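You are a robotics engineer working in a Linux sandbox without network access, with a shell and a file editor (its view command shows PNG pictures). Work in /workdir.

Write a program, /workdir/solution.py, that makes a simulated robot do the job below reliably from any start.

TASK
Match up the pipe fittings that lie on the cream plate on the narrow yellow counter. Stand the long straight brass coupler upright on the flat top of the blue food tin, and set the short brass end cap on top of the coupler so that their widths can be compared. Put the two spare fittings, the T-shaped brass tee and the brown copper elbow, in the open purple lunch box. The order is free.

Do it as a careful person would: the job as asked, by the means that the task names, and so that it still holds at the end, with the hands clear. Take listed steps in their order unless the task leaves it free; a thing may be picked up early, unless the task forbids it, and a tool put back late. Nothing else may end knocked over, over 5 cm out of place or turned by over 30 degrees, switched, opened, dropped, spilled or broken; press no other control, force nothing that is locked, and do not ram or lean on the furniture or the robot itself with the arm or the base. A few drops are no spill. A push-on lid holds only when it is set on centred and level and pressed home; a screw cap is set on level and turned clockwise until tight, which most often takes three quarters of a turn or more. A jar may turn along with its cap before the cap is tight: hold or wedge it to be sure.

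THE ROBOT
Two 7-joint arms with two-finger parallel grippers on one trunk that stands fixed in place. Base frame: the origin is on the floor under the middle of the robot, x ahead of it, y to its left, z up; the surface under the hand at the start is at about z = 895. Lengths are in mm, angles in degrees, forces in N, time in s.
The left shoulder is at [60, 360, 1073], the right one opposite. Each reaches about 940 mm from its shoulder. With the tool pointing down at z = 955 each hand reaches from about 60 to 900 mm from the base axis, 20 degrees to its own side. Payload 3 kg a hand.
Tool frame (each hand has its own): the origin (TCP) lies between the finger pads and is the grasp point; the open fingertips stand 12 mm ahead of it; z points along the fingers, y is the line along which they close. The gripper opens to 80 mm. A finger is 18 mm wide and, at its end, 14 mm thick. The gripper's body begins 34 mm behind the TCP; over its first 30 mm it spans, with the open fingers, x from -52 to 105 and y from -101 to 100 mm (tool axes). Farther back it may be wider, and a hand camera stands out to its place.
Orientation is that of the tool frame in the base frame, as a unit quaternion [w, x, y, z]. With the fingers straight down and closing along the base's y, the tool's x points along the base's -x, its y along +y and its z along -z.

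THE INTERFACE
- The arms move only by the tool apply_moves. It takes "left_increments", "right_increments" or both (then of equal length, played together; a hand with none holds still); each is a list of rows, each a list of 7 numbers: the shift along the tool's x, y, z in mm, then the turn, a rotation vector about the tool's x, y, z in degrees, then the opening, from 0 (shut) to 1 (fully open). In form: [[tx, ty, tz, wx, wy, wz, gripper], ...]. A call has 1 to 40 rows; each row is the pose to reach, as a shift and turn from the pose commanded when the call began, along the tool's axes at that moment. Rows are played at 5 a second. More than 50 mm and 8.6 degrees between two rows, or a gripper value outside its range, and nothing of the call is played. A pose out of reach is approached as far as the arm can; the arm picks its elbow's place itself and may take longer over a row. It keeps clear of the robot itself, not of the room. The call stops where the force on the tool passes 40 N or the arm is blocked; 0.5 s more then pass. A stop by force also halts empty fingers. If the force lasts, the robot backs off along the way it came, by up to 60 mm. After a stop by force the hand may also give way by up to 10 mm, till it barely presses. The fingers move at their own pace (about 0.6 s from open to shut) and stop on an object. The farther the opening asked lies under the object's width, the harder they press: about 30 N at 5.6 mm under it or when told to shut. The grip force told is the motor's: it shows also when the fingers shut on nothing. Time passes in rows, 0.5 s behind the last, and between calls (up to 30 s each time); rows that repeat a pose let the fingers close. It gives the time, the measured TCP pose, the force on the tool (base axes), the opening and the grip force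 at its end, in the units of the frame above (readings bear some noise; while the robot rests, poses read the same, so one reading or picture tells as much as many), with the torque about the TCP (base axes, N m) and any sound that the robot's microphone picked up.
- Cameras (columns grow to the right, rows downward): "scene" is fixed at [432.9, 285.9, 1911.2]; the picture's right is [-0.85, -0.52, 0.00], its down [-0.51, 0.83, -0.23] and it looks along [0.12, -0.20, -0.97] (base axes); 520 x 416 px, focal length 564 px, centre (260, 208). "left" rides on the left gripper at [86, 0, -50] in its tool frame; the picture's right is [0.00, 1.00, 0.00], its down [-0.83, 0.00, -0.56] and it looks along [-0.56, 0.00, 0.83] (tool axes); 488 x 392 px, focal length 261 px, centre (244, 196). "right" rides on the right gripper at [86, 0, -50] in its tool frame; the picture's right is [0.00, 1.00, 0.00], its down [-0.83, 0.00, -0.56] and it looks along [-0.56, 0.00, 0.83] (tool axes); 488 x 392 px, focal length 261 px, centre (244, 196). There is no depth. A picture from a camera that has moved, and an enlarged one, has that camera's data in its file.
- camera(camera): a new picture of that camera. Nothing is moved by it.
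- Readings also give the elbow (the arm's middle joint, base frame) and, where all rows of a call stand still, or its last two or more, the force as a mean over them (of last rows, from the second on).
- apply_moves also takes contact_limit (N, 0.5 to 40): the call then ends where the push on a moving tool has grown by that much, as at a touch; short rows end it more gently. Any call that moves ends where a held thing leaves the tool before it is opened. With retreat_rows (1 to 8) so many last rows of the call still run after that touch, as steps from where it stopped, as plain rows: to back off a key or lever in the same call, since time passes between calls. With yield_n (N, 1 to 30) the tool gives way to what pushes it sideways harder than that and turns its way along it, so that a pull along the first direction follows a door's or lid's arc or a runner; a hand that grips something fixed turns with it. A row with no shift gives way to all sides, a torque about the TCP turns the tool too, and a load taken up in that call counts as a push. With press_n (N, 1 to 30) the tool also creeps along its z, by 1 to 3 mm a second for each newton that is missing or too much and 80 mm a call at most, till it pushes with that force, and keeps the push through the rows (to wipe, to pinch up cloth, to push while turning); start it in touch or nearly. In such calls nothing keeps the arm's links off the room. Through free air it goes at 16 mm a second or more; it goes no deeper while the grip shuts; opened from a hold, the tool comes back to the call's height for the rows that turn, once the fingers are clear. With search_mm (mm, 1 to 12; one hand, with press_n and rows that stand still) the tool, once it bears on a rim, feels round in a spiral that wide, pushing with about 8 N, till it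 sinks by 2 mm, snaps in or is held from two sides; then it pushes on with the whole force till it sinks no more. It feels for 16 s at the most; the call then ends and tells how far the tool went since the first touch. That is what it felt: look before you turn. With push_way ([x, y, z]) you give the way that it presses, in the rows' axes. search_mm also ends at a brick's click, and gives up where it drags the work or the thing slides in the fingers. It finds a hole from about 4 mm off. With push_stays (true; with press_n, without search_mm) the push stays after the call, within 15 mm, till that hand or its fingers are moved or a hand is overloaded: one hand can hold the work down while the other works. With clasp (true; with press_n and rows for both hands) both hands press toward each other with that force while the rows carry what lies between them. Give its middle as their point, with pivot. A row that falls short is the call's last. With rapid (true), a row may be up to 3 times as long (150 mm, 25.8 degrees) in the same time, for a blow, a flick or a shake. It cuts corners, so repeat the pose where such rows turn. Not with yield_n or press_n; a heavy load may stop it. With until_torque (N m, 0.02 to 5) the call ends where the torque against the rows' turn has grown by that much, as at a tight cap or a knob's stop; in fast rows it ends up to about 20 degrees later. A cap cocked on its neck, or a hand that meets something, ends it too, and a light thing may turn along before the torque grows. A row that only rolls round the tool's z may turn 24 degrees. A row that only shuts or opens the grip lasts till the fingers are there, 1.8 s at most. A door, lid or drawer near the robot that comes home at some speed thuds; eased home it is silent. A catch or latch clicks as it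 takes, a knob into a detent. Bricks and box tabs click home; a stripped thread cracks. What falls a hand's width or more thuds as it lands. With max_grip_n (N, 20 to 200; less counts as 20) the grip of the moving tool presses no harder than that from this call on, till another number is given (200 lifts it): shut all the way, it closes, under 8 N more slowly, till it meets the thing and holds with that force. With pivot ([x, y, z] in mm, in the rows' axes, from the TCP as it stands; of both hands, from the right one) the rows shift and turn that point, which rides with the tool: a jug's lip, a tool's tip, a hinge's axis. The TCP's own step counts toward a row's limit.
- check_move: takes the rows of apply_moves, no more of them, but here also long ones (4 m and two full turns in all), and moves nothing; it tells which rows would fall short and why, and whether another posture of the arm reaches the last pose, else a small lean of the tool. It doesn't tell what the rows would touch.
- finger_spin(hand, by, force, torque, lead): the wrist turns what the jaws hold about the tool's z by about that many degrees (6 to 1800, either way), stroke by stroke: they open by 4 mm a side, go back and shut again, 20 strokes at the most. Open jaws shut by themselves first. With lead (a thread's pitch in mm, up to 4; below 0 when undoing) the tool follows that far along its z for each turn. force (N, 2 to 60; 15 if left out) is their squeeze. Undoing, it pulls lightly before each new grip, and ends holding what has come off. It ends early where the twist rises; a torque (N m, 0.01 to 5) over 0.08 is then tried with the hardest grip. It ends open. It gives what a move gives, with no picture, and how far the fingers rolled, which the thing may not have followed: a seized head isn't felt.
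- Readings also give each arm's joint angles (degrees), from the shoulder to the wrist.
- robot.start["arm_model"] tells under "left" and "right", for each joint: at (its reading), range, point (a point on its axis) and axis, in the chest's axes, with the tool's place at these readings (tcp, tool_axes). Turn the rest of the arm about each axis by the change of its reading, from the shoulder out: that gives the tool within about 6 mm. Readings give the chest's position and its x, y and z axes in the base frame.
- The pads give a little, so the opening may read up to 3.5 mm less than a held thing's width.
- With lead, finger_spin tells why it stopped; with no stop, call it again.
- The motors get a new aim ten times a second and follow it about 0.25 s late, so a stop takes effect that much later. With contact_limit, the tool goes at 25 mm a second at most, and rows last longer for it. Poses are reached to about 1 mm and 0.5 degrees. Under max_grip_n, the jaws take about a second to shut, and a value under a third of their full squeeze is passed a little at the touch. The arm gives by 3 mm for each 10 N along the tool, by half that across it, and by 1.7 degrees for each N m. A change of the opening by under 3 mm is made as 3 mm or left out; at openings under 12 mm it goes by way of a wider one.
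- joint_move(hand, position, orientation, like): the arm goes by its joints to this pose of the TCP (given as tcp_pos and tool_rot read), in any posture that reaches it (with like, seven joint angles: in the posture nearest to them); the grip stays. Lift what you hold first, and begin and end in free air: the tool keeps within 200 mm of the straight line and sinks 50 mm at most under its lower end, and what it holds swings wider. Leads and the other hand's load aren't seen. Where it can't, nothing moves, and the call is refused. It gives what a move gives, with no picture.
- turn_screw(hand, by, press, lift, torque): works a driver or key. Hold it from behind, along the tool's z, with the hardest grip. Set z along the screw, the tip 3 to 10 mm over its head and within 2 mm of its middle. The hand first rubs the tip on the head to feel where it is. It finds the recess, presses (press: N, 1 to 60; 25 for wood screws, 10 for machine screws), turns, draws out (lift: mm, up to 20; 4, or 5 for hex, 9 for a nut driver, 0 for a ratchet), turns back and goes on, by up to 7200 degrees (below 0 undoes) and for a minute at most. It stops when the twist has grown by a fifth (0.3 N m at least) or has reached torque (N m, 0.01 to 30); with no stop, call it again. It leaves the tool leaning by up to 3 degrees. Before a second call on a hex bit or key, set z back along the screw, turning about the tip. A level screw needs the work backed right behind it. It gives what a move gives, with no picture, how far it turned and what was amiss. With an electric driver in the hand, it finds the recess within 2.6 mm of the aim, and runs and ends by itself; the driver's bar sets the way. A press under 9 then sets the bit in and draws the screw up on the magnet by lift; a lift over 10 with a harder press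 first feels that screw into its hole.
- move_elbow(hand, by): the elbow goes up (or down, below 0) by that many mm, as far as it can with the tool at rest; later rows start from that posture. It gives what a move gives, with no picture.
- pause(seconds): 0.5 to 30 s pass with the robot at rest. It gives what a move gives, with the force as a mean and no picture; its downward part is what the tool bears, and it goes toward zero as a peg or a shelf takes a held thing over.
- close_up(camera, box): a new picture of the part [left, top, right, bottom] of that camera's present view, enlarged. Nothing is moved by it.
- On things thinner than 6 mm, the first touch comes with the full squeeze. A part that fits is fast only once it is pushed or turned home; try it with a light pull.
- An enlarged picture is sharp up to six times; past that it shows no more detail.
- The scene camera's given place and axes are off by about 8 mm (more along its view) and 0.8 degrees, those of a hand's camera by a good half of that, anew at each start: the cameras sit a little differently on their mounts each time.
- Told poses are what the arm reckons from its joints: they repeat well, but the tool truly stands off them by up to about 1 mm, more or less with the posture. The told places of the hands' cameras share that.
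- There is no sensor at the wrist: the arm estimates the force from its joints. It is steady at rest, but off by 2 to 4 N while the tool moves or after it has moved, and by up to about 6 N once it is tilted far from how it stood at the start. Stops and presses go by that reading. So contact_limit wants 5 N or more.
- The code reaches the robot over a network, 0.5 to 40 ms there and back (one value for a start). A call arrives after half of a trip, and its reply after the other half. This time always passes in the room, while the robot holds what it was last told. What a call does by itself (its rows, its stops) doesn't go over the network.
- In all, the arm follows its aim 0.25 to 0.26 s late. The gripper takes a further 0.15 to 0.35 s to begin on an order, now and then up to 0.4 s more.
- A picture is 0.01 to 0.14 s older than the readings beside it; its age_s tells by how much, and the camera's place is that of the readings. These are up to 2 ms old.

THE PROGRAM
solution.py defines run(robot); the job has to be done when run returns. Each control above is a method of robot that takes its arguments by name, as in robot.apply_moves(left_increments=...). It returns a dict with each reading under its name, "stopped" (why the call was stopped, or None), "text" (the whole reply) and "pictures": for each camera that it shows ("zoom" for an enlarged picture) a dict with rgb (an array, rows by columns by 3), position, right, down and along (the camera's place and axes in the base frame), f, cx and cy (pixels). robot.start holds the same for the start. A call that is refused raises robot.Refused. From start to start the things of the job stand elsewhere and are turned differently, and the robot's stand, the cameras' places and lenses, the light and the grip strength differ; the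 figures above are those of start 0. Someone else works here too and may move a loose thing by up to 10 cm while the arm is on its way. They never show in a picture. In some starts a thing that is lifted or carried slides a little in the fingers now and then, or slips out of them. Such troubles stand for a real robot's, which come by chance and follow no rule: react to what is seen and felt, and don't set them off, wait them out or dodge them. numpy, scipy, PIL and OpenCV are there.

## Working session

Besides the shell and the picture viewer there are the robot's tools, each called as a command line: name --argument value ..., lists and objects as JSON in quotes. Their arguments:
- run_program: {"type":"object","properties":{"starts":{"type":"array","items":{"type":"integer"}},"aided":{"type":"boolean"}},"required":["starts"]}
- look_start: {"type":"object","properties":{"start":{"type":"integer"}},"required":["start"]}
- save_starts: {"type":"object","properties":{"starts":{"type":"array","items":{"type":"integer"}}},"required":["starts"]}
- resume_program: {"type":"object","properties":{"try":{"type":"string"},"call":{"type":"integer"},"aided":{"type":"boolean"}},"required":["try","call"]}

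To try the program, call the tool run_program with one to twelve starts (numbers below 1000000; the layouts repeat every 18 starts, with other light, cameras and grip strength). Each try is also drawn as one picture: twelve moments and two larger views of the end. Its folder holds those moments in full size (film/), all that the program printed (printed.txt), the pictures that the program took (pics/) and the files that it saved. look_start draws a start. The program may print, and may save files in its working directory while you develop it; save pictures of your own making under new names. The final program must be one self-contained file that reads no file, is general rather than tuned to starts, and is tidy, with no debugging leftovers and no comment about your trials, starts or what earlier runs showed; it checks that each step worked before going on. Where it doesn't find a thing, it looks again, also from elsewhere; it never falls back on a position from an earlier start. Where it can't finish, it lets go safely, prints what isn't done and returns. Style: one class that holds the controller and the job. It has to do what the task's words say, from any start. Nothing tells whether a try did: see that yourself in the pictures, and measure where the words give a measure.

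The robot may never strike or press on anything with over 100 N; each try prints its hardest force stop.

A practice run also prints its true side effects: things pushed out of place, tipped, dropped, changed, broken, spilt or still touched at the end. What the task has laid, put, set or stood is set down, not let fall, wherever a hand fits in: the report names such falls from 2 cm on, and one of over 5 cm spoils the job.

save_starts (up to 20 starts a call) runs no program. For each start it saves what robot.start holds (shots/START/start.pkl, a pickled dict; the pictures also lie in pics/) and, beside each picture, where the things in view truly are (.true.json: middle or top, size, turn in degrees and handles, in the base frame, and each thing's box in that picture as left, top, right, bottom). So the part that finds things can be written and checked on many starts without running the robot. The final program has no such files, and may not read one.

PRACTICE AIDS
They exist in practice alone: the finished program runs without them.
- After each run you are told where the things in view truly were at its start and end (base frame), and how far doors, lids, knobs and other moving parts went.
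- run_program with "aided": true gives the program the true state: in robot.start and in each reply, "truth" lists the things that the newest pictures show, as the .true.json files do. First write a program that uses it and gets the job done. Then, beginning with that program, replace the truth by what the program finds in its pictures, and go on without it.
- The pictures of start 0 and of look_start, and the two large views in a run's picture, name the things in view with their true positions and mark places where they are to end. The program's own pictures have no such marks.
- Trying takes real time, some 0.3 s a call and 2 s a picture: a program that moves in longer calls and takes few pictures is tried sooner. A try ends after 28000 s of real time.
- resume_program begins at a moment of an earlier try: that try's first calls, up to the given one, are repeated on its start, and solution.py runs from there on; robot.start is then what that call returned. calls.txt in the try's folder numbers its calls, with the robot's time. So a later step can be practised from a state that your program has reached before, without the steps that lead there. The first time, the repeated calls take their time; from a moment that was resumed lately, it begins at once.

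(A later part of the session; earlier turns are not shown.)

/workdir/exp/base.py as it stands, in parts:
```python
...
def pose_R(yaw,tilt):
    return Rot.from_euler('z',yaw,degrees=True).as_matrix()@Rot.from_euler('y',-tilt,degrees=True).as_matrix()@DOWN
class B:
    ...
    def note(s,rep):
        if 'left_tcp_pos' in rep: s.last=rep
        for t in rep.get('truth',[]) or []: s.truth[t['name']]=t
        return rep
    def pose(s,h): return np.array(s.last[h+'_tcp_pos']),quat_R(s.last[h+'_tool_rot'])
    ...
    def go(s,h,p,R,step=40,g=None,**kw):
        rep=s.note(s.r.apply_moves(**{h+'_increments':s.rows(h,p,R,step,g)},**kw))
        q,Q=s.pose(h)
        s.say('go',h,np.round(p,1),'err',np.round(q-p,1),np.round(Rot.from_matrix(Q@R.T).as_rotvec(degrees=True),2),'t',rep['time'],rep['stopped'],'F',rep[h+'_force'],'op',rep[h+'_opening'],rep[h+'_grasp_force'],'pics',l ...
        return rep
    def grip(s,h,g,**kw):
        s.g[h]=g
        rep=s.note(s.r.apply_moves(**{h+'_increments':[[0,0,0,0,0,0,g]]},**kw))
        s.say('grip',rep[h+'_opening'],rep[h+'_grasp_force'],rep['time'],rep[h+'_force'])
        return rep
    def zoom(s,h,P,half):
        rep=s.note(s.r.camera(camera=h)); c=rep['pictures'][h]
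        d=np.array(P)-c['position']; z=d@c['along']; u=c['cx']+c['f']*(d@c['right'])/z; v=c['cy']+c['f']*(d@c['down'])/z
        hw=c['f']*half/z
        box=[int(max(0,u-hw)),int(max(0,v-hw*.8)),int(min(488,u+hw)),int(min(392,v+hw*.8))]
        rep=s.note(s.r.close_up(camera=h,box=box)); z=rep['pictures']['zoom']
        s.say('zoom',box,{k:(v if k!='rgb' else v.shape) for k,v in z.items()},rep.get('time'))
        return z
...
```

run_program --starts '[3]' --aided true

```text
start 3: the program ran to its end; ended at 33 s after 38 calls; force stops 0; side effects: none; picture: runs/004_start3/film.png
truly, at the start (base frame, mm): pipe coupler middle [765.0, -10.0, 921.0], turned 0.0 degrees; food tin middle [739.0, -266.0, 945.0], turned 13.0 degrees; pipe cap middle [685.0, -10.0, 909.0], turned 2.0 degrees; pipe tee middle [698.0, -78.0, 911.0], turned 0.0 degrees; lunch box middle [690.0, 222.0, 919.0], turned -17.0 degrees; pipe elbow middle [761.0, -80.0, 909.0], turned 0.0 degrees; right hutch door middle [865.0, -468.0, 1199.0], slid to 0.0 (shut 0.0, open 500.0); left hutch door middle [876.0, 97.0, 1199.0], slid to 0.0 (shut 0.0, open 500.0); enamel plate middle [724.0, -50.0, 907.0], turned 0.0 degrees; shelf cloth middle [901.0, -174.0, 1506.0], its own corners [[836.0, -235.0, 1438.0], [1007.0, -241.0, 1521.0], [1014.0, -120.0, 1521.0], [840.0, -116.0, 1443.0]], 80% lying open; water carboy middle [724.0, -665.0, 1110.0], turned -75.0 degrees
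truly, at the end (base frame, mm): pipe coupler middle [765.0, -10.0, 921.0], turned 0.0 degrees; food tin middle [739.0, -266.0, 945.0], turned 13.0 degrees; pipe cap middle [685.0, -10.0, 909.0], turned 2.0 degrees; pipe tee middle [698.0, -78.0, 911.0], turned 0.0 degrees; lunch box middle [690.0, 222.0, 919.0], turned -17.0 degrees; pipe elbow middle [761.0, -80.0, 909.0], turned 0.0 degrees; enamel plate middle [724.0, -50.0, 907.0], turned 0.0 degrees; counter drawer middle [794.0, 153.0, 751.0], slid to 45.0 (shut 0.0, open 312.0); left hutch door middle [876.0, 97.0, 1199.0], slid to 0.0 (shut 0.0, open 500.0)
truly, parts that move: right hutch door slides from 0 (shut) to 500 (open) mm: 0 at the start, 0 to 0 on the way, 0 at the end; left hutch door slides from 0 (shut) to 500 (open) mm: 0 at the start, 0 to 0 on the way, 0 at the end; counter drawer slides from 0 (shut) to 312 (open) mm: 45 at the start, 45 to 45 on the way, 45 at the end
```

```bash
cd /workdir; cat > exp/grid.py <<'E'
import pickle,numpy as np,cv2
def proj(p,P):
    d=np.atleast_2d(P)-p['position']; z=d@p['along']
    return np.c_[p['cx']+p['f']*(d@p['right'])/z,p['cy']+p['f']*(d@p['down'])/z]
out=pickle.load(open('runs/004_start3/out.pkl','rb'))
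def grid(o,ax,rng,zr,step,scale=1):
    im=cv2.resize(o['pic']['rgb'][:,:,::-1].copy(),None,fx=scale,fy=scale,interpolation=cv2.INTER_CUBIC); t,R=o['R']
    def P(a,z):
        v=np.zeros(3); v[ax]=a; v[2]=z; return tuple(np.round(proj(o['pic'],t+R@v)[0]*scale).astype(int))
    for a in range(-rng,rng+1,step): cv2.line(im,P(a,zr[0]),P(a,zr[1]),(0,0,255) if a==0 else (0,200,0),1)
    for z in range(zr[0],zr[1]+1,step): cv2.line(im,P(-rng,z),P(rng,z),(0,0,255) if z==0 else (0,200,0),1)
    cv2.putText(im,str(o['op']),(5,25),0,.8,(0,255,255),2)
    return im
a=[grid(out[0],0,120,(-240,40),20,2),grid(out[2],1,120,(-240,40),20,2)]
ops=[grid(o,1,80,(-60,40),10) for o in out if o['tag']=='op']
top=np.hstack(a); ops.append(grid(out[1],0,120,(-100,40),20))
cv2.imwrite('pics/z.png',np.vstack([top,np.hstack(ops[:4]),np.hstack(ops[4:])]))
E
python3 exp/grid.py
```

```text
(no output)
```

View /workdir/pics/z.png

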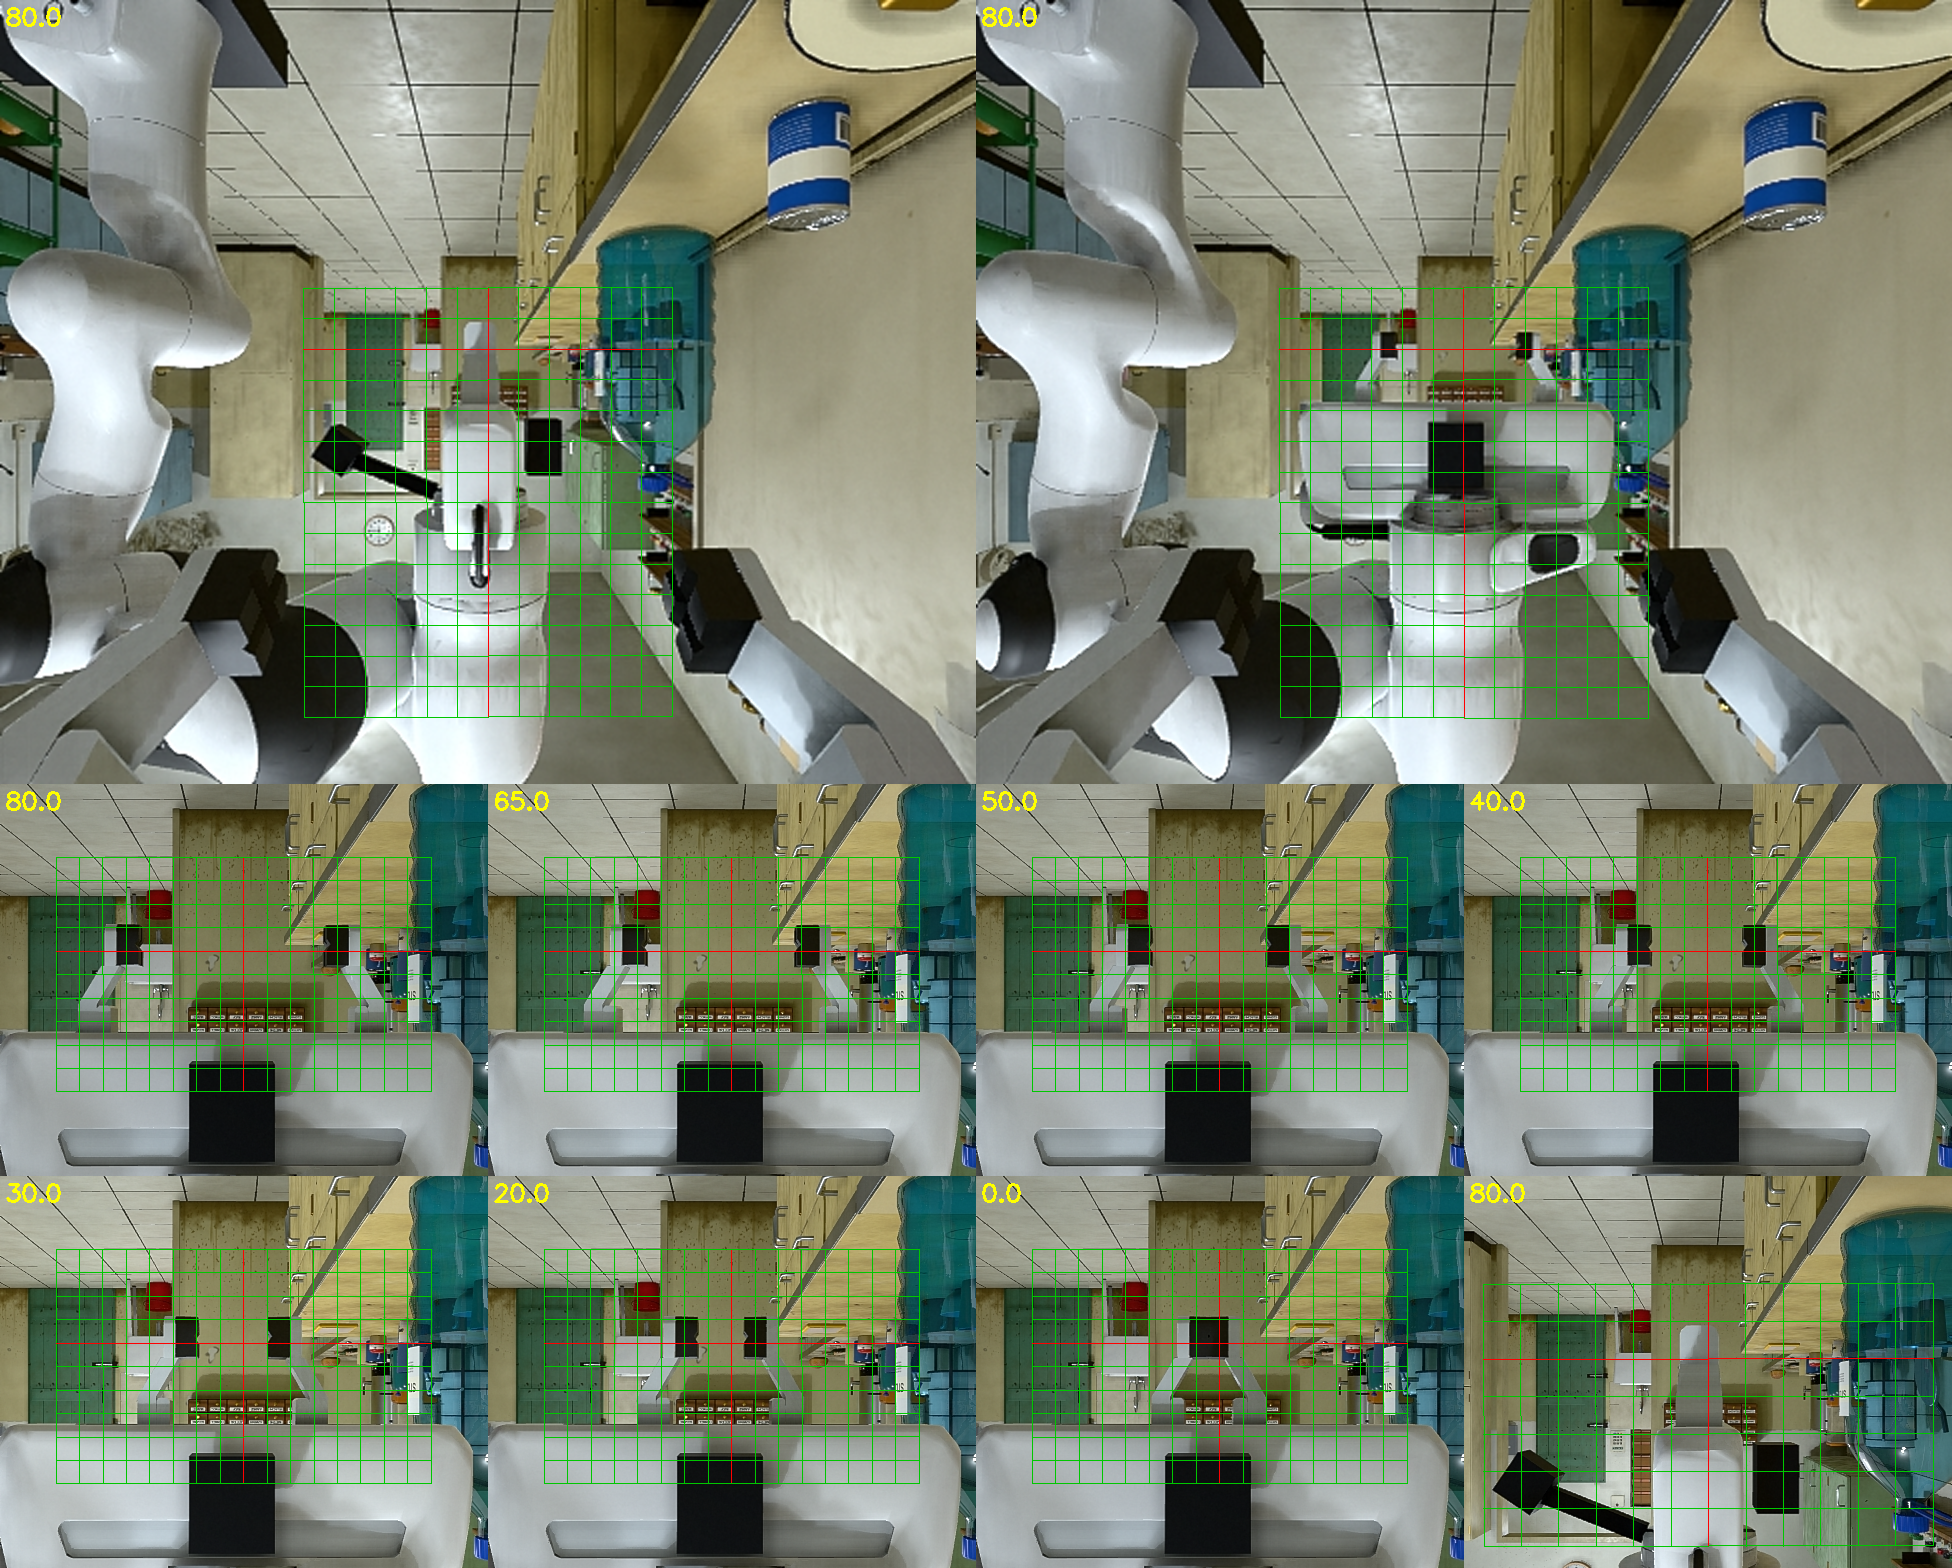

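```bash
cd /workdir; cat exp/base.py > solution.py; cat >> solution.py <<'E'
def run(robot):
    b=B(robot); T=b.truth; out=[]
    def shot(cam,P=None,half=40,tag=''):
        if P is None: p=b.note(robot.camera(camera=cam))['pictures'][cam]
        else: p=b.zoom(cam,P,half)
        out.append(dict(tag=tag,cam=cam,pic=p,pose=b.pose(cam),op=b.last[cam+'_opening'],truth={k:dict(v) for k,v in T.items()}))
    pl=np.array(T['enamel plate']['centre']); bx=np.array(T['lunch box']['centre'])
    b.go('right',[430,-330,1180],pose_R(0,0))
    mid=pl+[5,-30,0]
    for yaw,tilt,d in ((0,0,110),(0,-15,150),(40,10,80),(-50,10,80),(-70,35,100),(0,40,110),(30,40,110),(-35,45,110),(70,30,100)):
        R=pose_R(yaw,tilt); al=R@[-.56,0,.83]; cam=mid-al*(d+100); p=cam-R@[86,0,-50]
        if tilt<0: p=p+[-40,0,0]
        if abs(yaw)>30: p[0]=min(p[0],pl[0]-10)
        p[2]=max(p[2],1000)
        q,Q=b.pose('left'); b.go('left',[q[0],q[1],max(q[2],1060)],Q); b.go('left',[p[0],p[1],max(p[2],1060)],R)
        b.go('left',p,R); shot('left',mid,65,'obj')
    q,Q=b.pose('left'); b.go('left',[q[0],q[1],1080],Q)
    b.go('left',[pl[0],pl[1],1050],pose_R(0,0),g=0)
    res=[]
    def probe(x,y,z0,z1,tag,yaw=0):
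        R=pose_R(yaw,0)
        b.go('left',[x,y,z0+12],R); rep=b.go('left',[x,y,z1+12],R,step=1.5,contact_limit=3)
        p,_=b.pose('left'); res.append((tag,round(p[2]-11.5,1),np.round(p[:2]-[x,y],1).tolist(),rep['left_force'][2]))
        b.go('left',[x,y,z0+12],R)
    for r in (15,55,62,68,74,80,86,92,100,112):
        probe(pl[0]-(r-9),pl[1]+5,928,890,r)
    b.go('left',[pl[0]-100,pl[1],1000],pose_R(0,0)); b.go('left',[bx[0],bx[1],1000],pose_R(0,0))
    probe(bx[0],bx[1],925,885,'box')
    b.go('left',[bx[0],bx[1],1050],pose_R(0,0),g=1)
    shot('left',tag='box')
    print(res)
    pickle.dump(out,open('out.pkl','wb'))
E
```

```text
(no output)
```

run_program --starts '[9]' --aided true

```text
start 9: the program ran to its end; ended at 102 s after 85 calls; force stops 0; side effects: none; picture: runs/005_start9/film.png
truly, at the start (base frame, mm): pipe coupler middle [715.0, 40.0, 921.0], turned 0.0 degrees; food tin middle [708.0, -269.0, 945.0], turned 121.0 degrees; pipe cap middle [635.0, 40.0, 909.0], turned 2.0 degrees; pipe tee middle [648.0, -28.0, 911.0], turned 0.0 degrees; lunch box middle [654.0, 298.0, 919.0], turned 37.0 degrees; pipe elbow middle [711.0, -30.0, 909.0], turned 0.0 degrees; left hutch door middle [826.0, 147.0, 1199.0], slid to 0.0 (shut 0.0, open 500.0); enamel plate middle [674.0, 0.0, 907.0], turned 0.0 degrees; right hutch door middle [815.0, -418.0, 1199.0], slid to 0.0 (shut 0.0, open 500.0); dish paste tub middle [755.0, 512.0, 968.0], turned -70.0 degrees; shelf cloth middle [851.0, -124.0, 1506.0], its own corners [[786.0, -185.0, 1438.0], [957.0, -191.0, 1521.0], [964.0, -70.0, 1521.0], [790.0, -66.0, 1443.0]], 80% lying open; dish soap bottle middle [835.0, 538.0, 1026.0], turned 0.0 degrees
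truly, at the end (base frame, mm): pipe coupler middle [715.0, 40.0, 921.0], turned 0.0 degrees; food tin middle [708.0, -269.0, 945.0], turned 121.0 degrees; pipe cap middle [635.0, 40.0, 909.0], turned 2.0 degrees; pipe tee middle [647.0, -29.0, 911.0], turned 1.0 degrees; lunch box middle [654.0, 298.0, 919.0], turned 37.0 degrees; pipe elbow middle [711.0, -30.0, 909.0], turned 0.0 degrees; dish paste tub middle [755.0, 512.0, 968.0], turned -70.0 degrees; left hutch door middle [826.0, 147.0, 1199.0], slid to 0.0 (shut 0.0, open 500.0); dish soap bottle middle [835.0, 538.0, 1026.0], turned 0.0 degrees; counter drawer middle [744.0, 202.0, 751.0], slid to 45.0 (shut 0.0, open 312.0); enamel plate middle [674.0, 0.0, 907.0], turned 0.0 degrees; water carboy middle [674.0, -615.0, 1110.0], turned -75.0 degrees; right hutch door middle [815.0, -418.0, 1199.0], slid to 0.0 (shut 0.0, open 500.0)
truly, parts that move: left hutch door slides from 0 (shut) to 500 (open) mm: 0 at the start, 0 to 0 on the way, 0 at the end; right hutch door slides from 0 (shut) to 500 (open) mm: 0 at the start, 0 to 0 on the way, 0 at the end; counter drawer slides from 0 (shut) to 312 (open) mm: 45 at the start, 45 to 45 on the way, 45 at the end
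[(15, np.float64(901.0), [-0.4, -0.4], 1.3), (55, np.float64(923.0), [0.3, -0.4], 0.9), (62, np.float64(900.9), [-0.4, 0.4], 1.5), (68, np.float64(901.0), [0.5, 0.2], 2.5), (74, np.float64(908.5), [-0.1, 0.1], 1.0), (80, np.float64(912.2), [-0.1, -0.4], 1.0), (86, np.float64(913.7), [-0.1, -1.0], 1.1), (92, np.float64(915.3), [0.3, 0.4], 2.0), (100, np.float64(917.0), [0.1, -0.7], 2.5), (112, np.float64(919.8), [0.1, -0.1], 1.5), ('box', np.float64(900.2), [0.3, -0.8], 1.3)]
```

```bash
cd /workdir; python3 -c "
import pickle,numpy as np,cv2
out=pickle.load(open('runs/005_start9/out.pkl','rb'))
ims=[o['pic']['rgb'][:,:,::-1] for o in out]
o2=pickle.load(open('runs/004_start3/out.pkl','rb'))
own=[o['pic']['rgb'][:,:,::-1] for o in o2 if o['tag']=='own']
ims+= [own[0],own[3]]
ims=[cv2.resize(i,(488,392)) for i in ims]
cv2.imwrite('pics/z.png',np.vstack([np.hstack(ims[k:k+4]) for k in (0,4,8)]))
print(own[0].shape)
"
```

```text
(392, 488, 3)
```

View /workdir/pics/z.png

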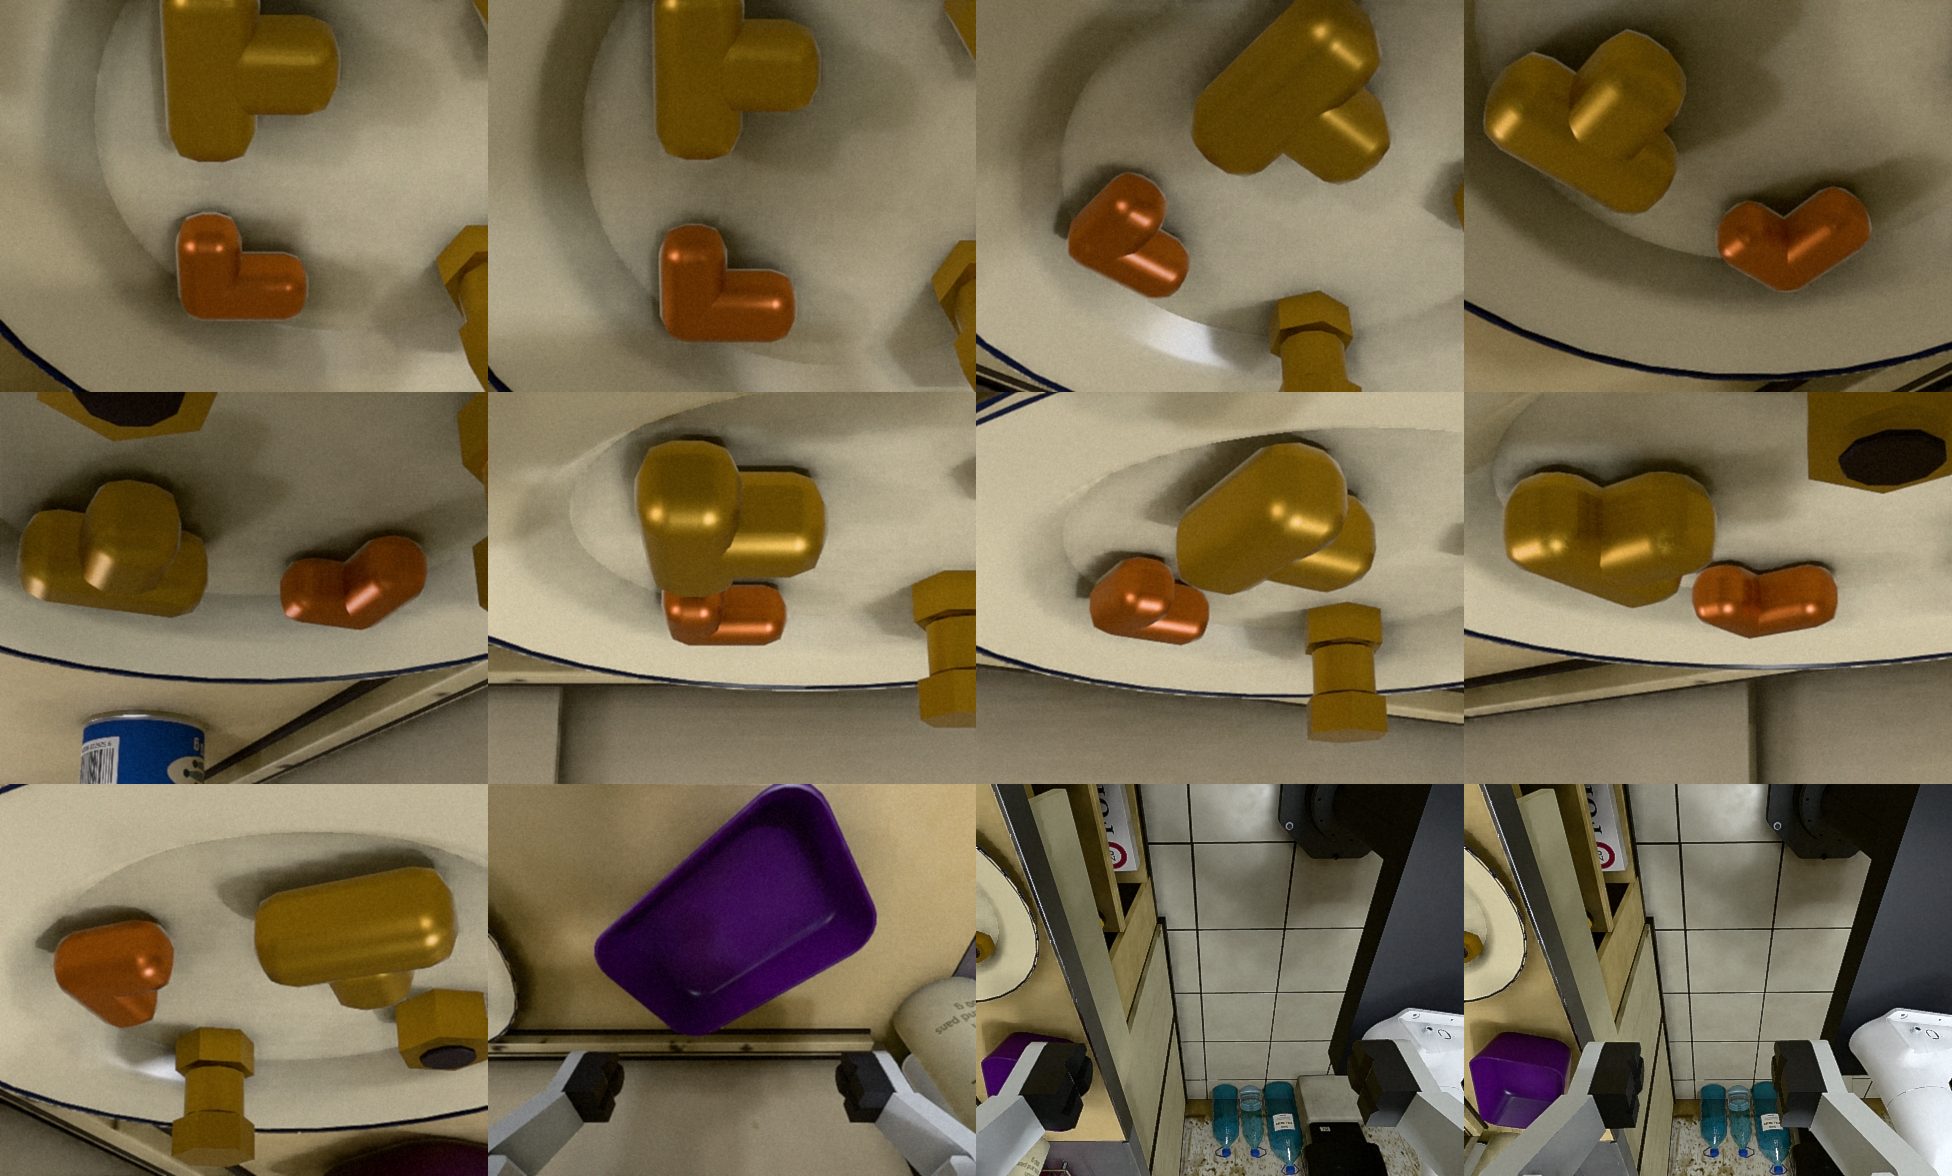

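```bash
cd /workdir; cat exp/base.py > solution.py; cat >> solution.py <<'E'
def run(robot):
    b=B(robot); T=b.truth; out=[]
    NAMES=['pipe coupler','pipe cap','pipe tee','pipe elbow','food tin','lunch box','enamel plate']
    seen={}; st={'held':None}
    def track(tag):
        for n in NAMES:
            if n in T:
                v=(tuple(int(a) for a in T[n]['centre']),int(T[n]['yaw']),T[n]['tilt'])
                if n!=st['held'] and n in seen and (np.abs(np.array(v[0])-seen[n][0]).max()>3 or abs(v[2]-seen[n][2])>3): print('MOVED',b.last['time'],tag,n,seen[n],'->',v)
                seen[n]=v
    def look(h,tag,P=None,half=40,box=None):
        if P is not None:
            p,R=b.pose(h); c=p+R@[86,0,-50]; d=np.array(P)-c; z=d@(R@[-.56,0,.83]); u=244+261*(d@R[:,1])/z; v=196+261*(d@(R@[-.83,0,-.56]))/z; hw=261*half/z
            box=[int(max(0,u-hw)),int(max(0,v-hw*.8)),int(min(488,u+hw)),int(min(392,v+hw*.8))]
        rep=b.note(robot.close_up(camera=h,box=box) if box else robot.camera(camera=h))
        out.append(dict(tag=tag,cam=h,pic=rep['pictures']['zoom' if box else h],pose=b.pose(h if h!='scene' else 'left'),op=b.last.get(h+'_opening'),truth={k:dict(v) for k,v in T.items()},held=st['held']))
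        track(tag)
    def C(n): return np.array(T[n]['centre'])
    def held(h,n,tag):
        p,R=b.pose(h); look(h,tag,p+R@[0,0,12],55)
        if b.last[h+'_opening']<8: look(h,'lost');look('scene','lost')
        o=R.T@(C(n)-p)
        if tag!='gripped' and (np.abs(o-st['o']).max()>2.5): print('SLID',b.last['time'],tag,n,np.round(st['o']),np.round(o),'at',T[n]['centre'],'tilt',T[n]['tilt'],'op',b.last[h+'_opening'],st.get('why'))
        st['o']=o
        return b.last[h+'_opening']>8
    def go(*a,**k):
        rep=b.go(*a,**k); st['why']=(rep['stopped'],np.round(b.pose(a[0])[0])) if rep['stopped'] else None
        if 'sound' in rep['text']: print([l for l in rep['text'].split('\n') if 'sound' in l])
        return rep
    def pick(h,n,off,yaw,tilt,op):
        R=pose_R(yaw,tilt)
        go(h,C(n)+off+[-10,0,50],R,g=op/80)
        look(h,'pre',C(n),50)
        go(h,C(n)+off+[0,0,30],R)
        c=C(n); look(h,'pre2',C(n),50)
        if np.abs(c-C(n)).max()>3: return False
        go(h,C(n)+off,R,step=5,contact_limit=8)
        st['held']=n
        b.grip(h,0)
        if b.last[h+'_grasp_force']<5: b.grip(h,0)
        if not held(h,n,'gripped'): return False
        p,_=b.pose(h)
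        go(h,p+[0,0,50],R,step=15)
        return held(h,n,'lifted')
    def place(h,n,dest,half,yaw,tilt,z):
        R=pose_R(yaw,tilt)
        p,R0=b.pose(h)
        go(h,[p[0]-20,p[1],z],R0)
        if b.last[h+'_opening']<8: return held(h,n,'up')
        d=dest()
        go(h,[d[0]-10,d[1],z],R)
        look(h,'overfull')
        if not held(h,n,'over'): return False
        d=dest(); p,_=b.pose(h); o=C(n)-p
        go(h,d+[0,0,half+12]-o,R,step=20)
        if not held(h,n,'low'): return False
        d=dest(); p,_=b.pose(h); o=C(n)-p
        go(h,d+[0,0,half-6]-o,R,step=2,contact_limit=6)
        b.grip(h,(b.last[h+'_opening']+12)/80)
        p,_=b.pose(h)
        go(h,p+[0,0,60],R,step=20)
        look(h,'left',C(n),60); st['held']=None
        return True
    def survey(h,first):
        st['held']=None
        pl=C('enamel plate'); go(h,[pl[0]-50,pl[1],1080],pose_R(0,10),g=1)
        look(h,'survey')
        if first:
            look(h,'plate',pl,100); look(h,'fl',box=[60,260,160,340+20]); look(h,'fr',box=[328,260,428,340+20])
    def up(h):
        p,R=b.pose(h); go(h,[p[0]-10,p[1],max(p[2],1080)],R,g=1)
    track('start')
    go('right',[480,-330,1180],pose_R(0,0))
    def inbox(s):
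        a=np.radians(T['lunch box']['yaw']); return C('lunch box')*[1,1,0]+[-np.sin(a)*s,np.cos(a)*s,899]
    for n,off,yaw,op in (('pipe tee',[0,1.5,11],0,51),('pipe elbow',[-12,-8,11],0,27)):
        for k in range(2):
            survey('left',n=='pipe tee' and k==0)
            if C(n)[2]<880: break
            if pick('left',n,off,yaw+(T[n]['yaw']+90)%180-90 if abs((T[n]['yaw']+90)%180-90)<45 else 0,12,op) and place('left',n,lambda:inbox(25 if 'tee' in n else -25),11 if 'tee' in n else 9,0,12,1000): break
            up('left')
    up('left'); go('left',[480,330,1180],pose_R(0,0))
    for k in range(2):
        survey('right',k==0)
        if T['pipe coupler']['tilt']>20 and T['pipe coupler']['tilt']<160: break
        if pick('right','pipe coupler',[0,0,8],30,12,38) and place('right','pipe coupler',lambda:C('food tin')+[0,0,50],21,0,12,1075): break
        up('right')
    up('right')
    for k in range(2):
        survey('right',False)
        if C('pipe coupler')[2]<1000 or C('pipe cap')[2]<880: break
        if pick('right','pipe cap',[1,-1,11],-34,12,38) and place('right','pipe cap',lambda:C('pipe coupler')+[0,0,21],9,0,12,1095): break
        up('right')
    up('right'); go('right',[480,-330,1180],pose_R(0,0))
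    look('scene','end')
    pickle.dump(out,open('out.pkl','wb'))
E
```

```text
(no output)
```

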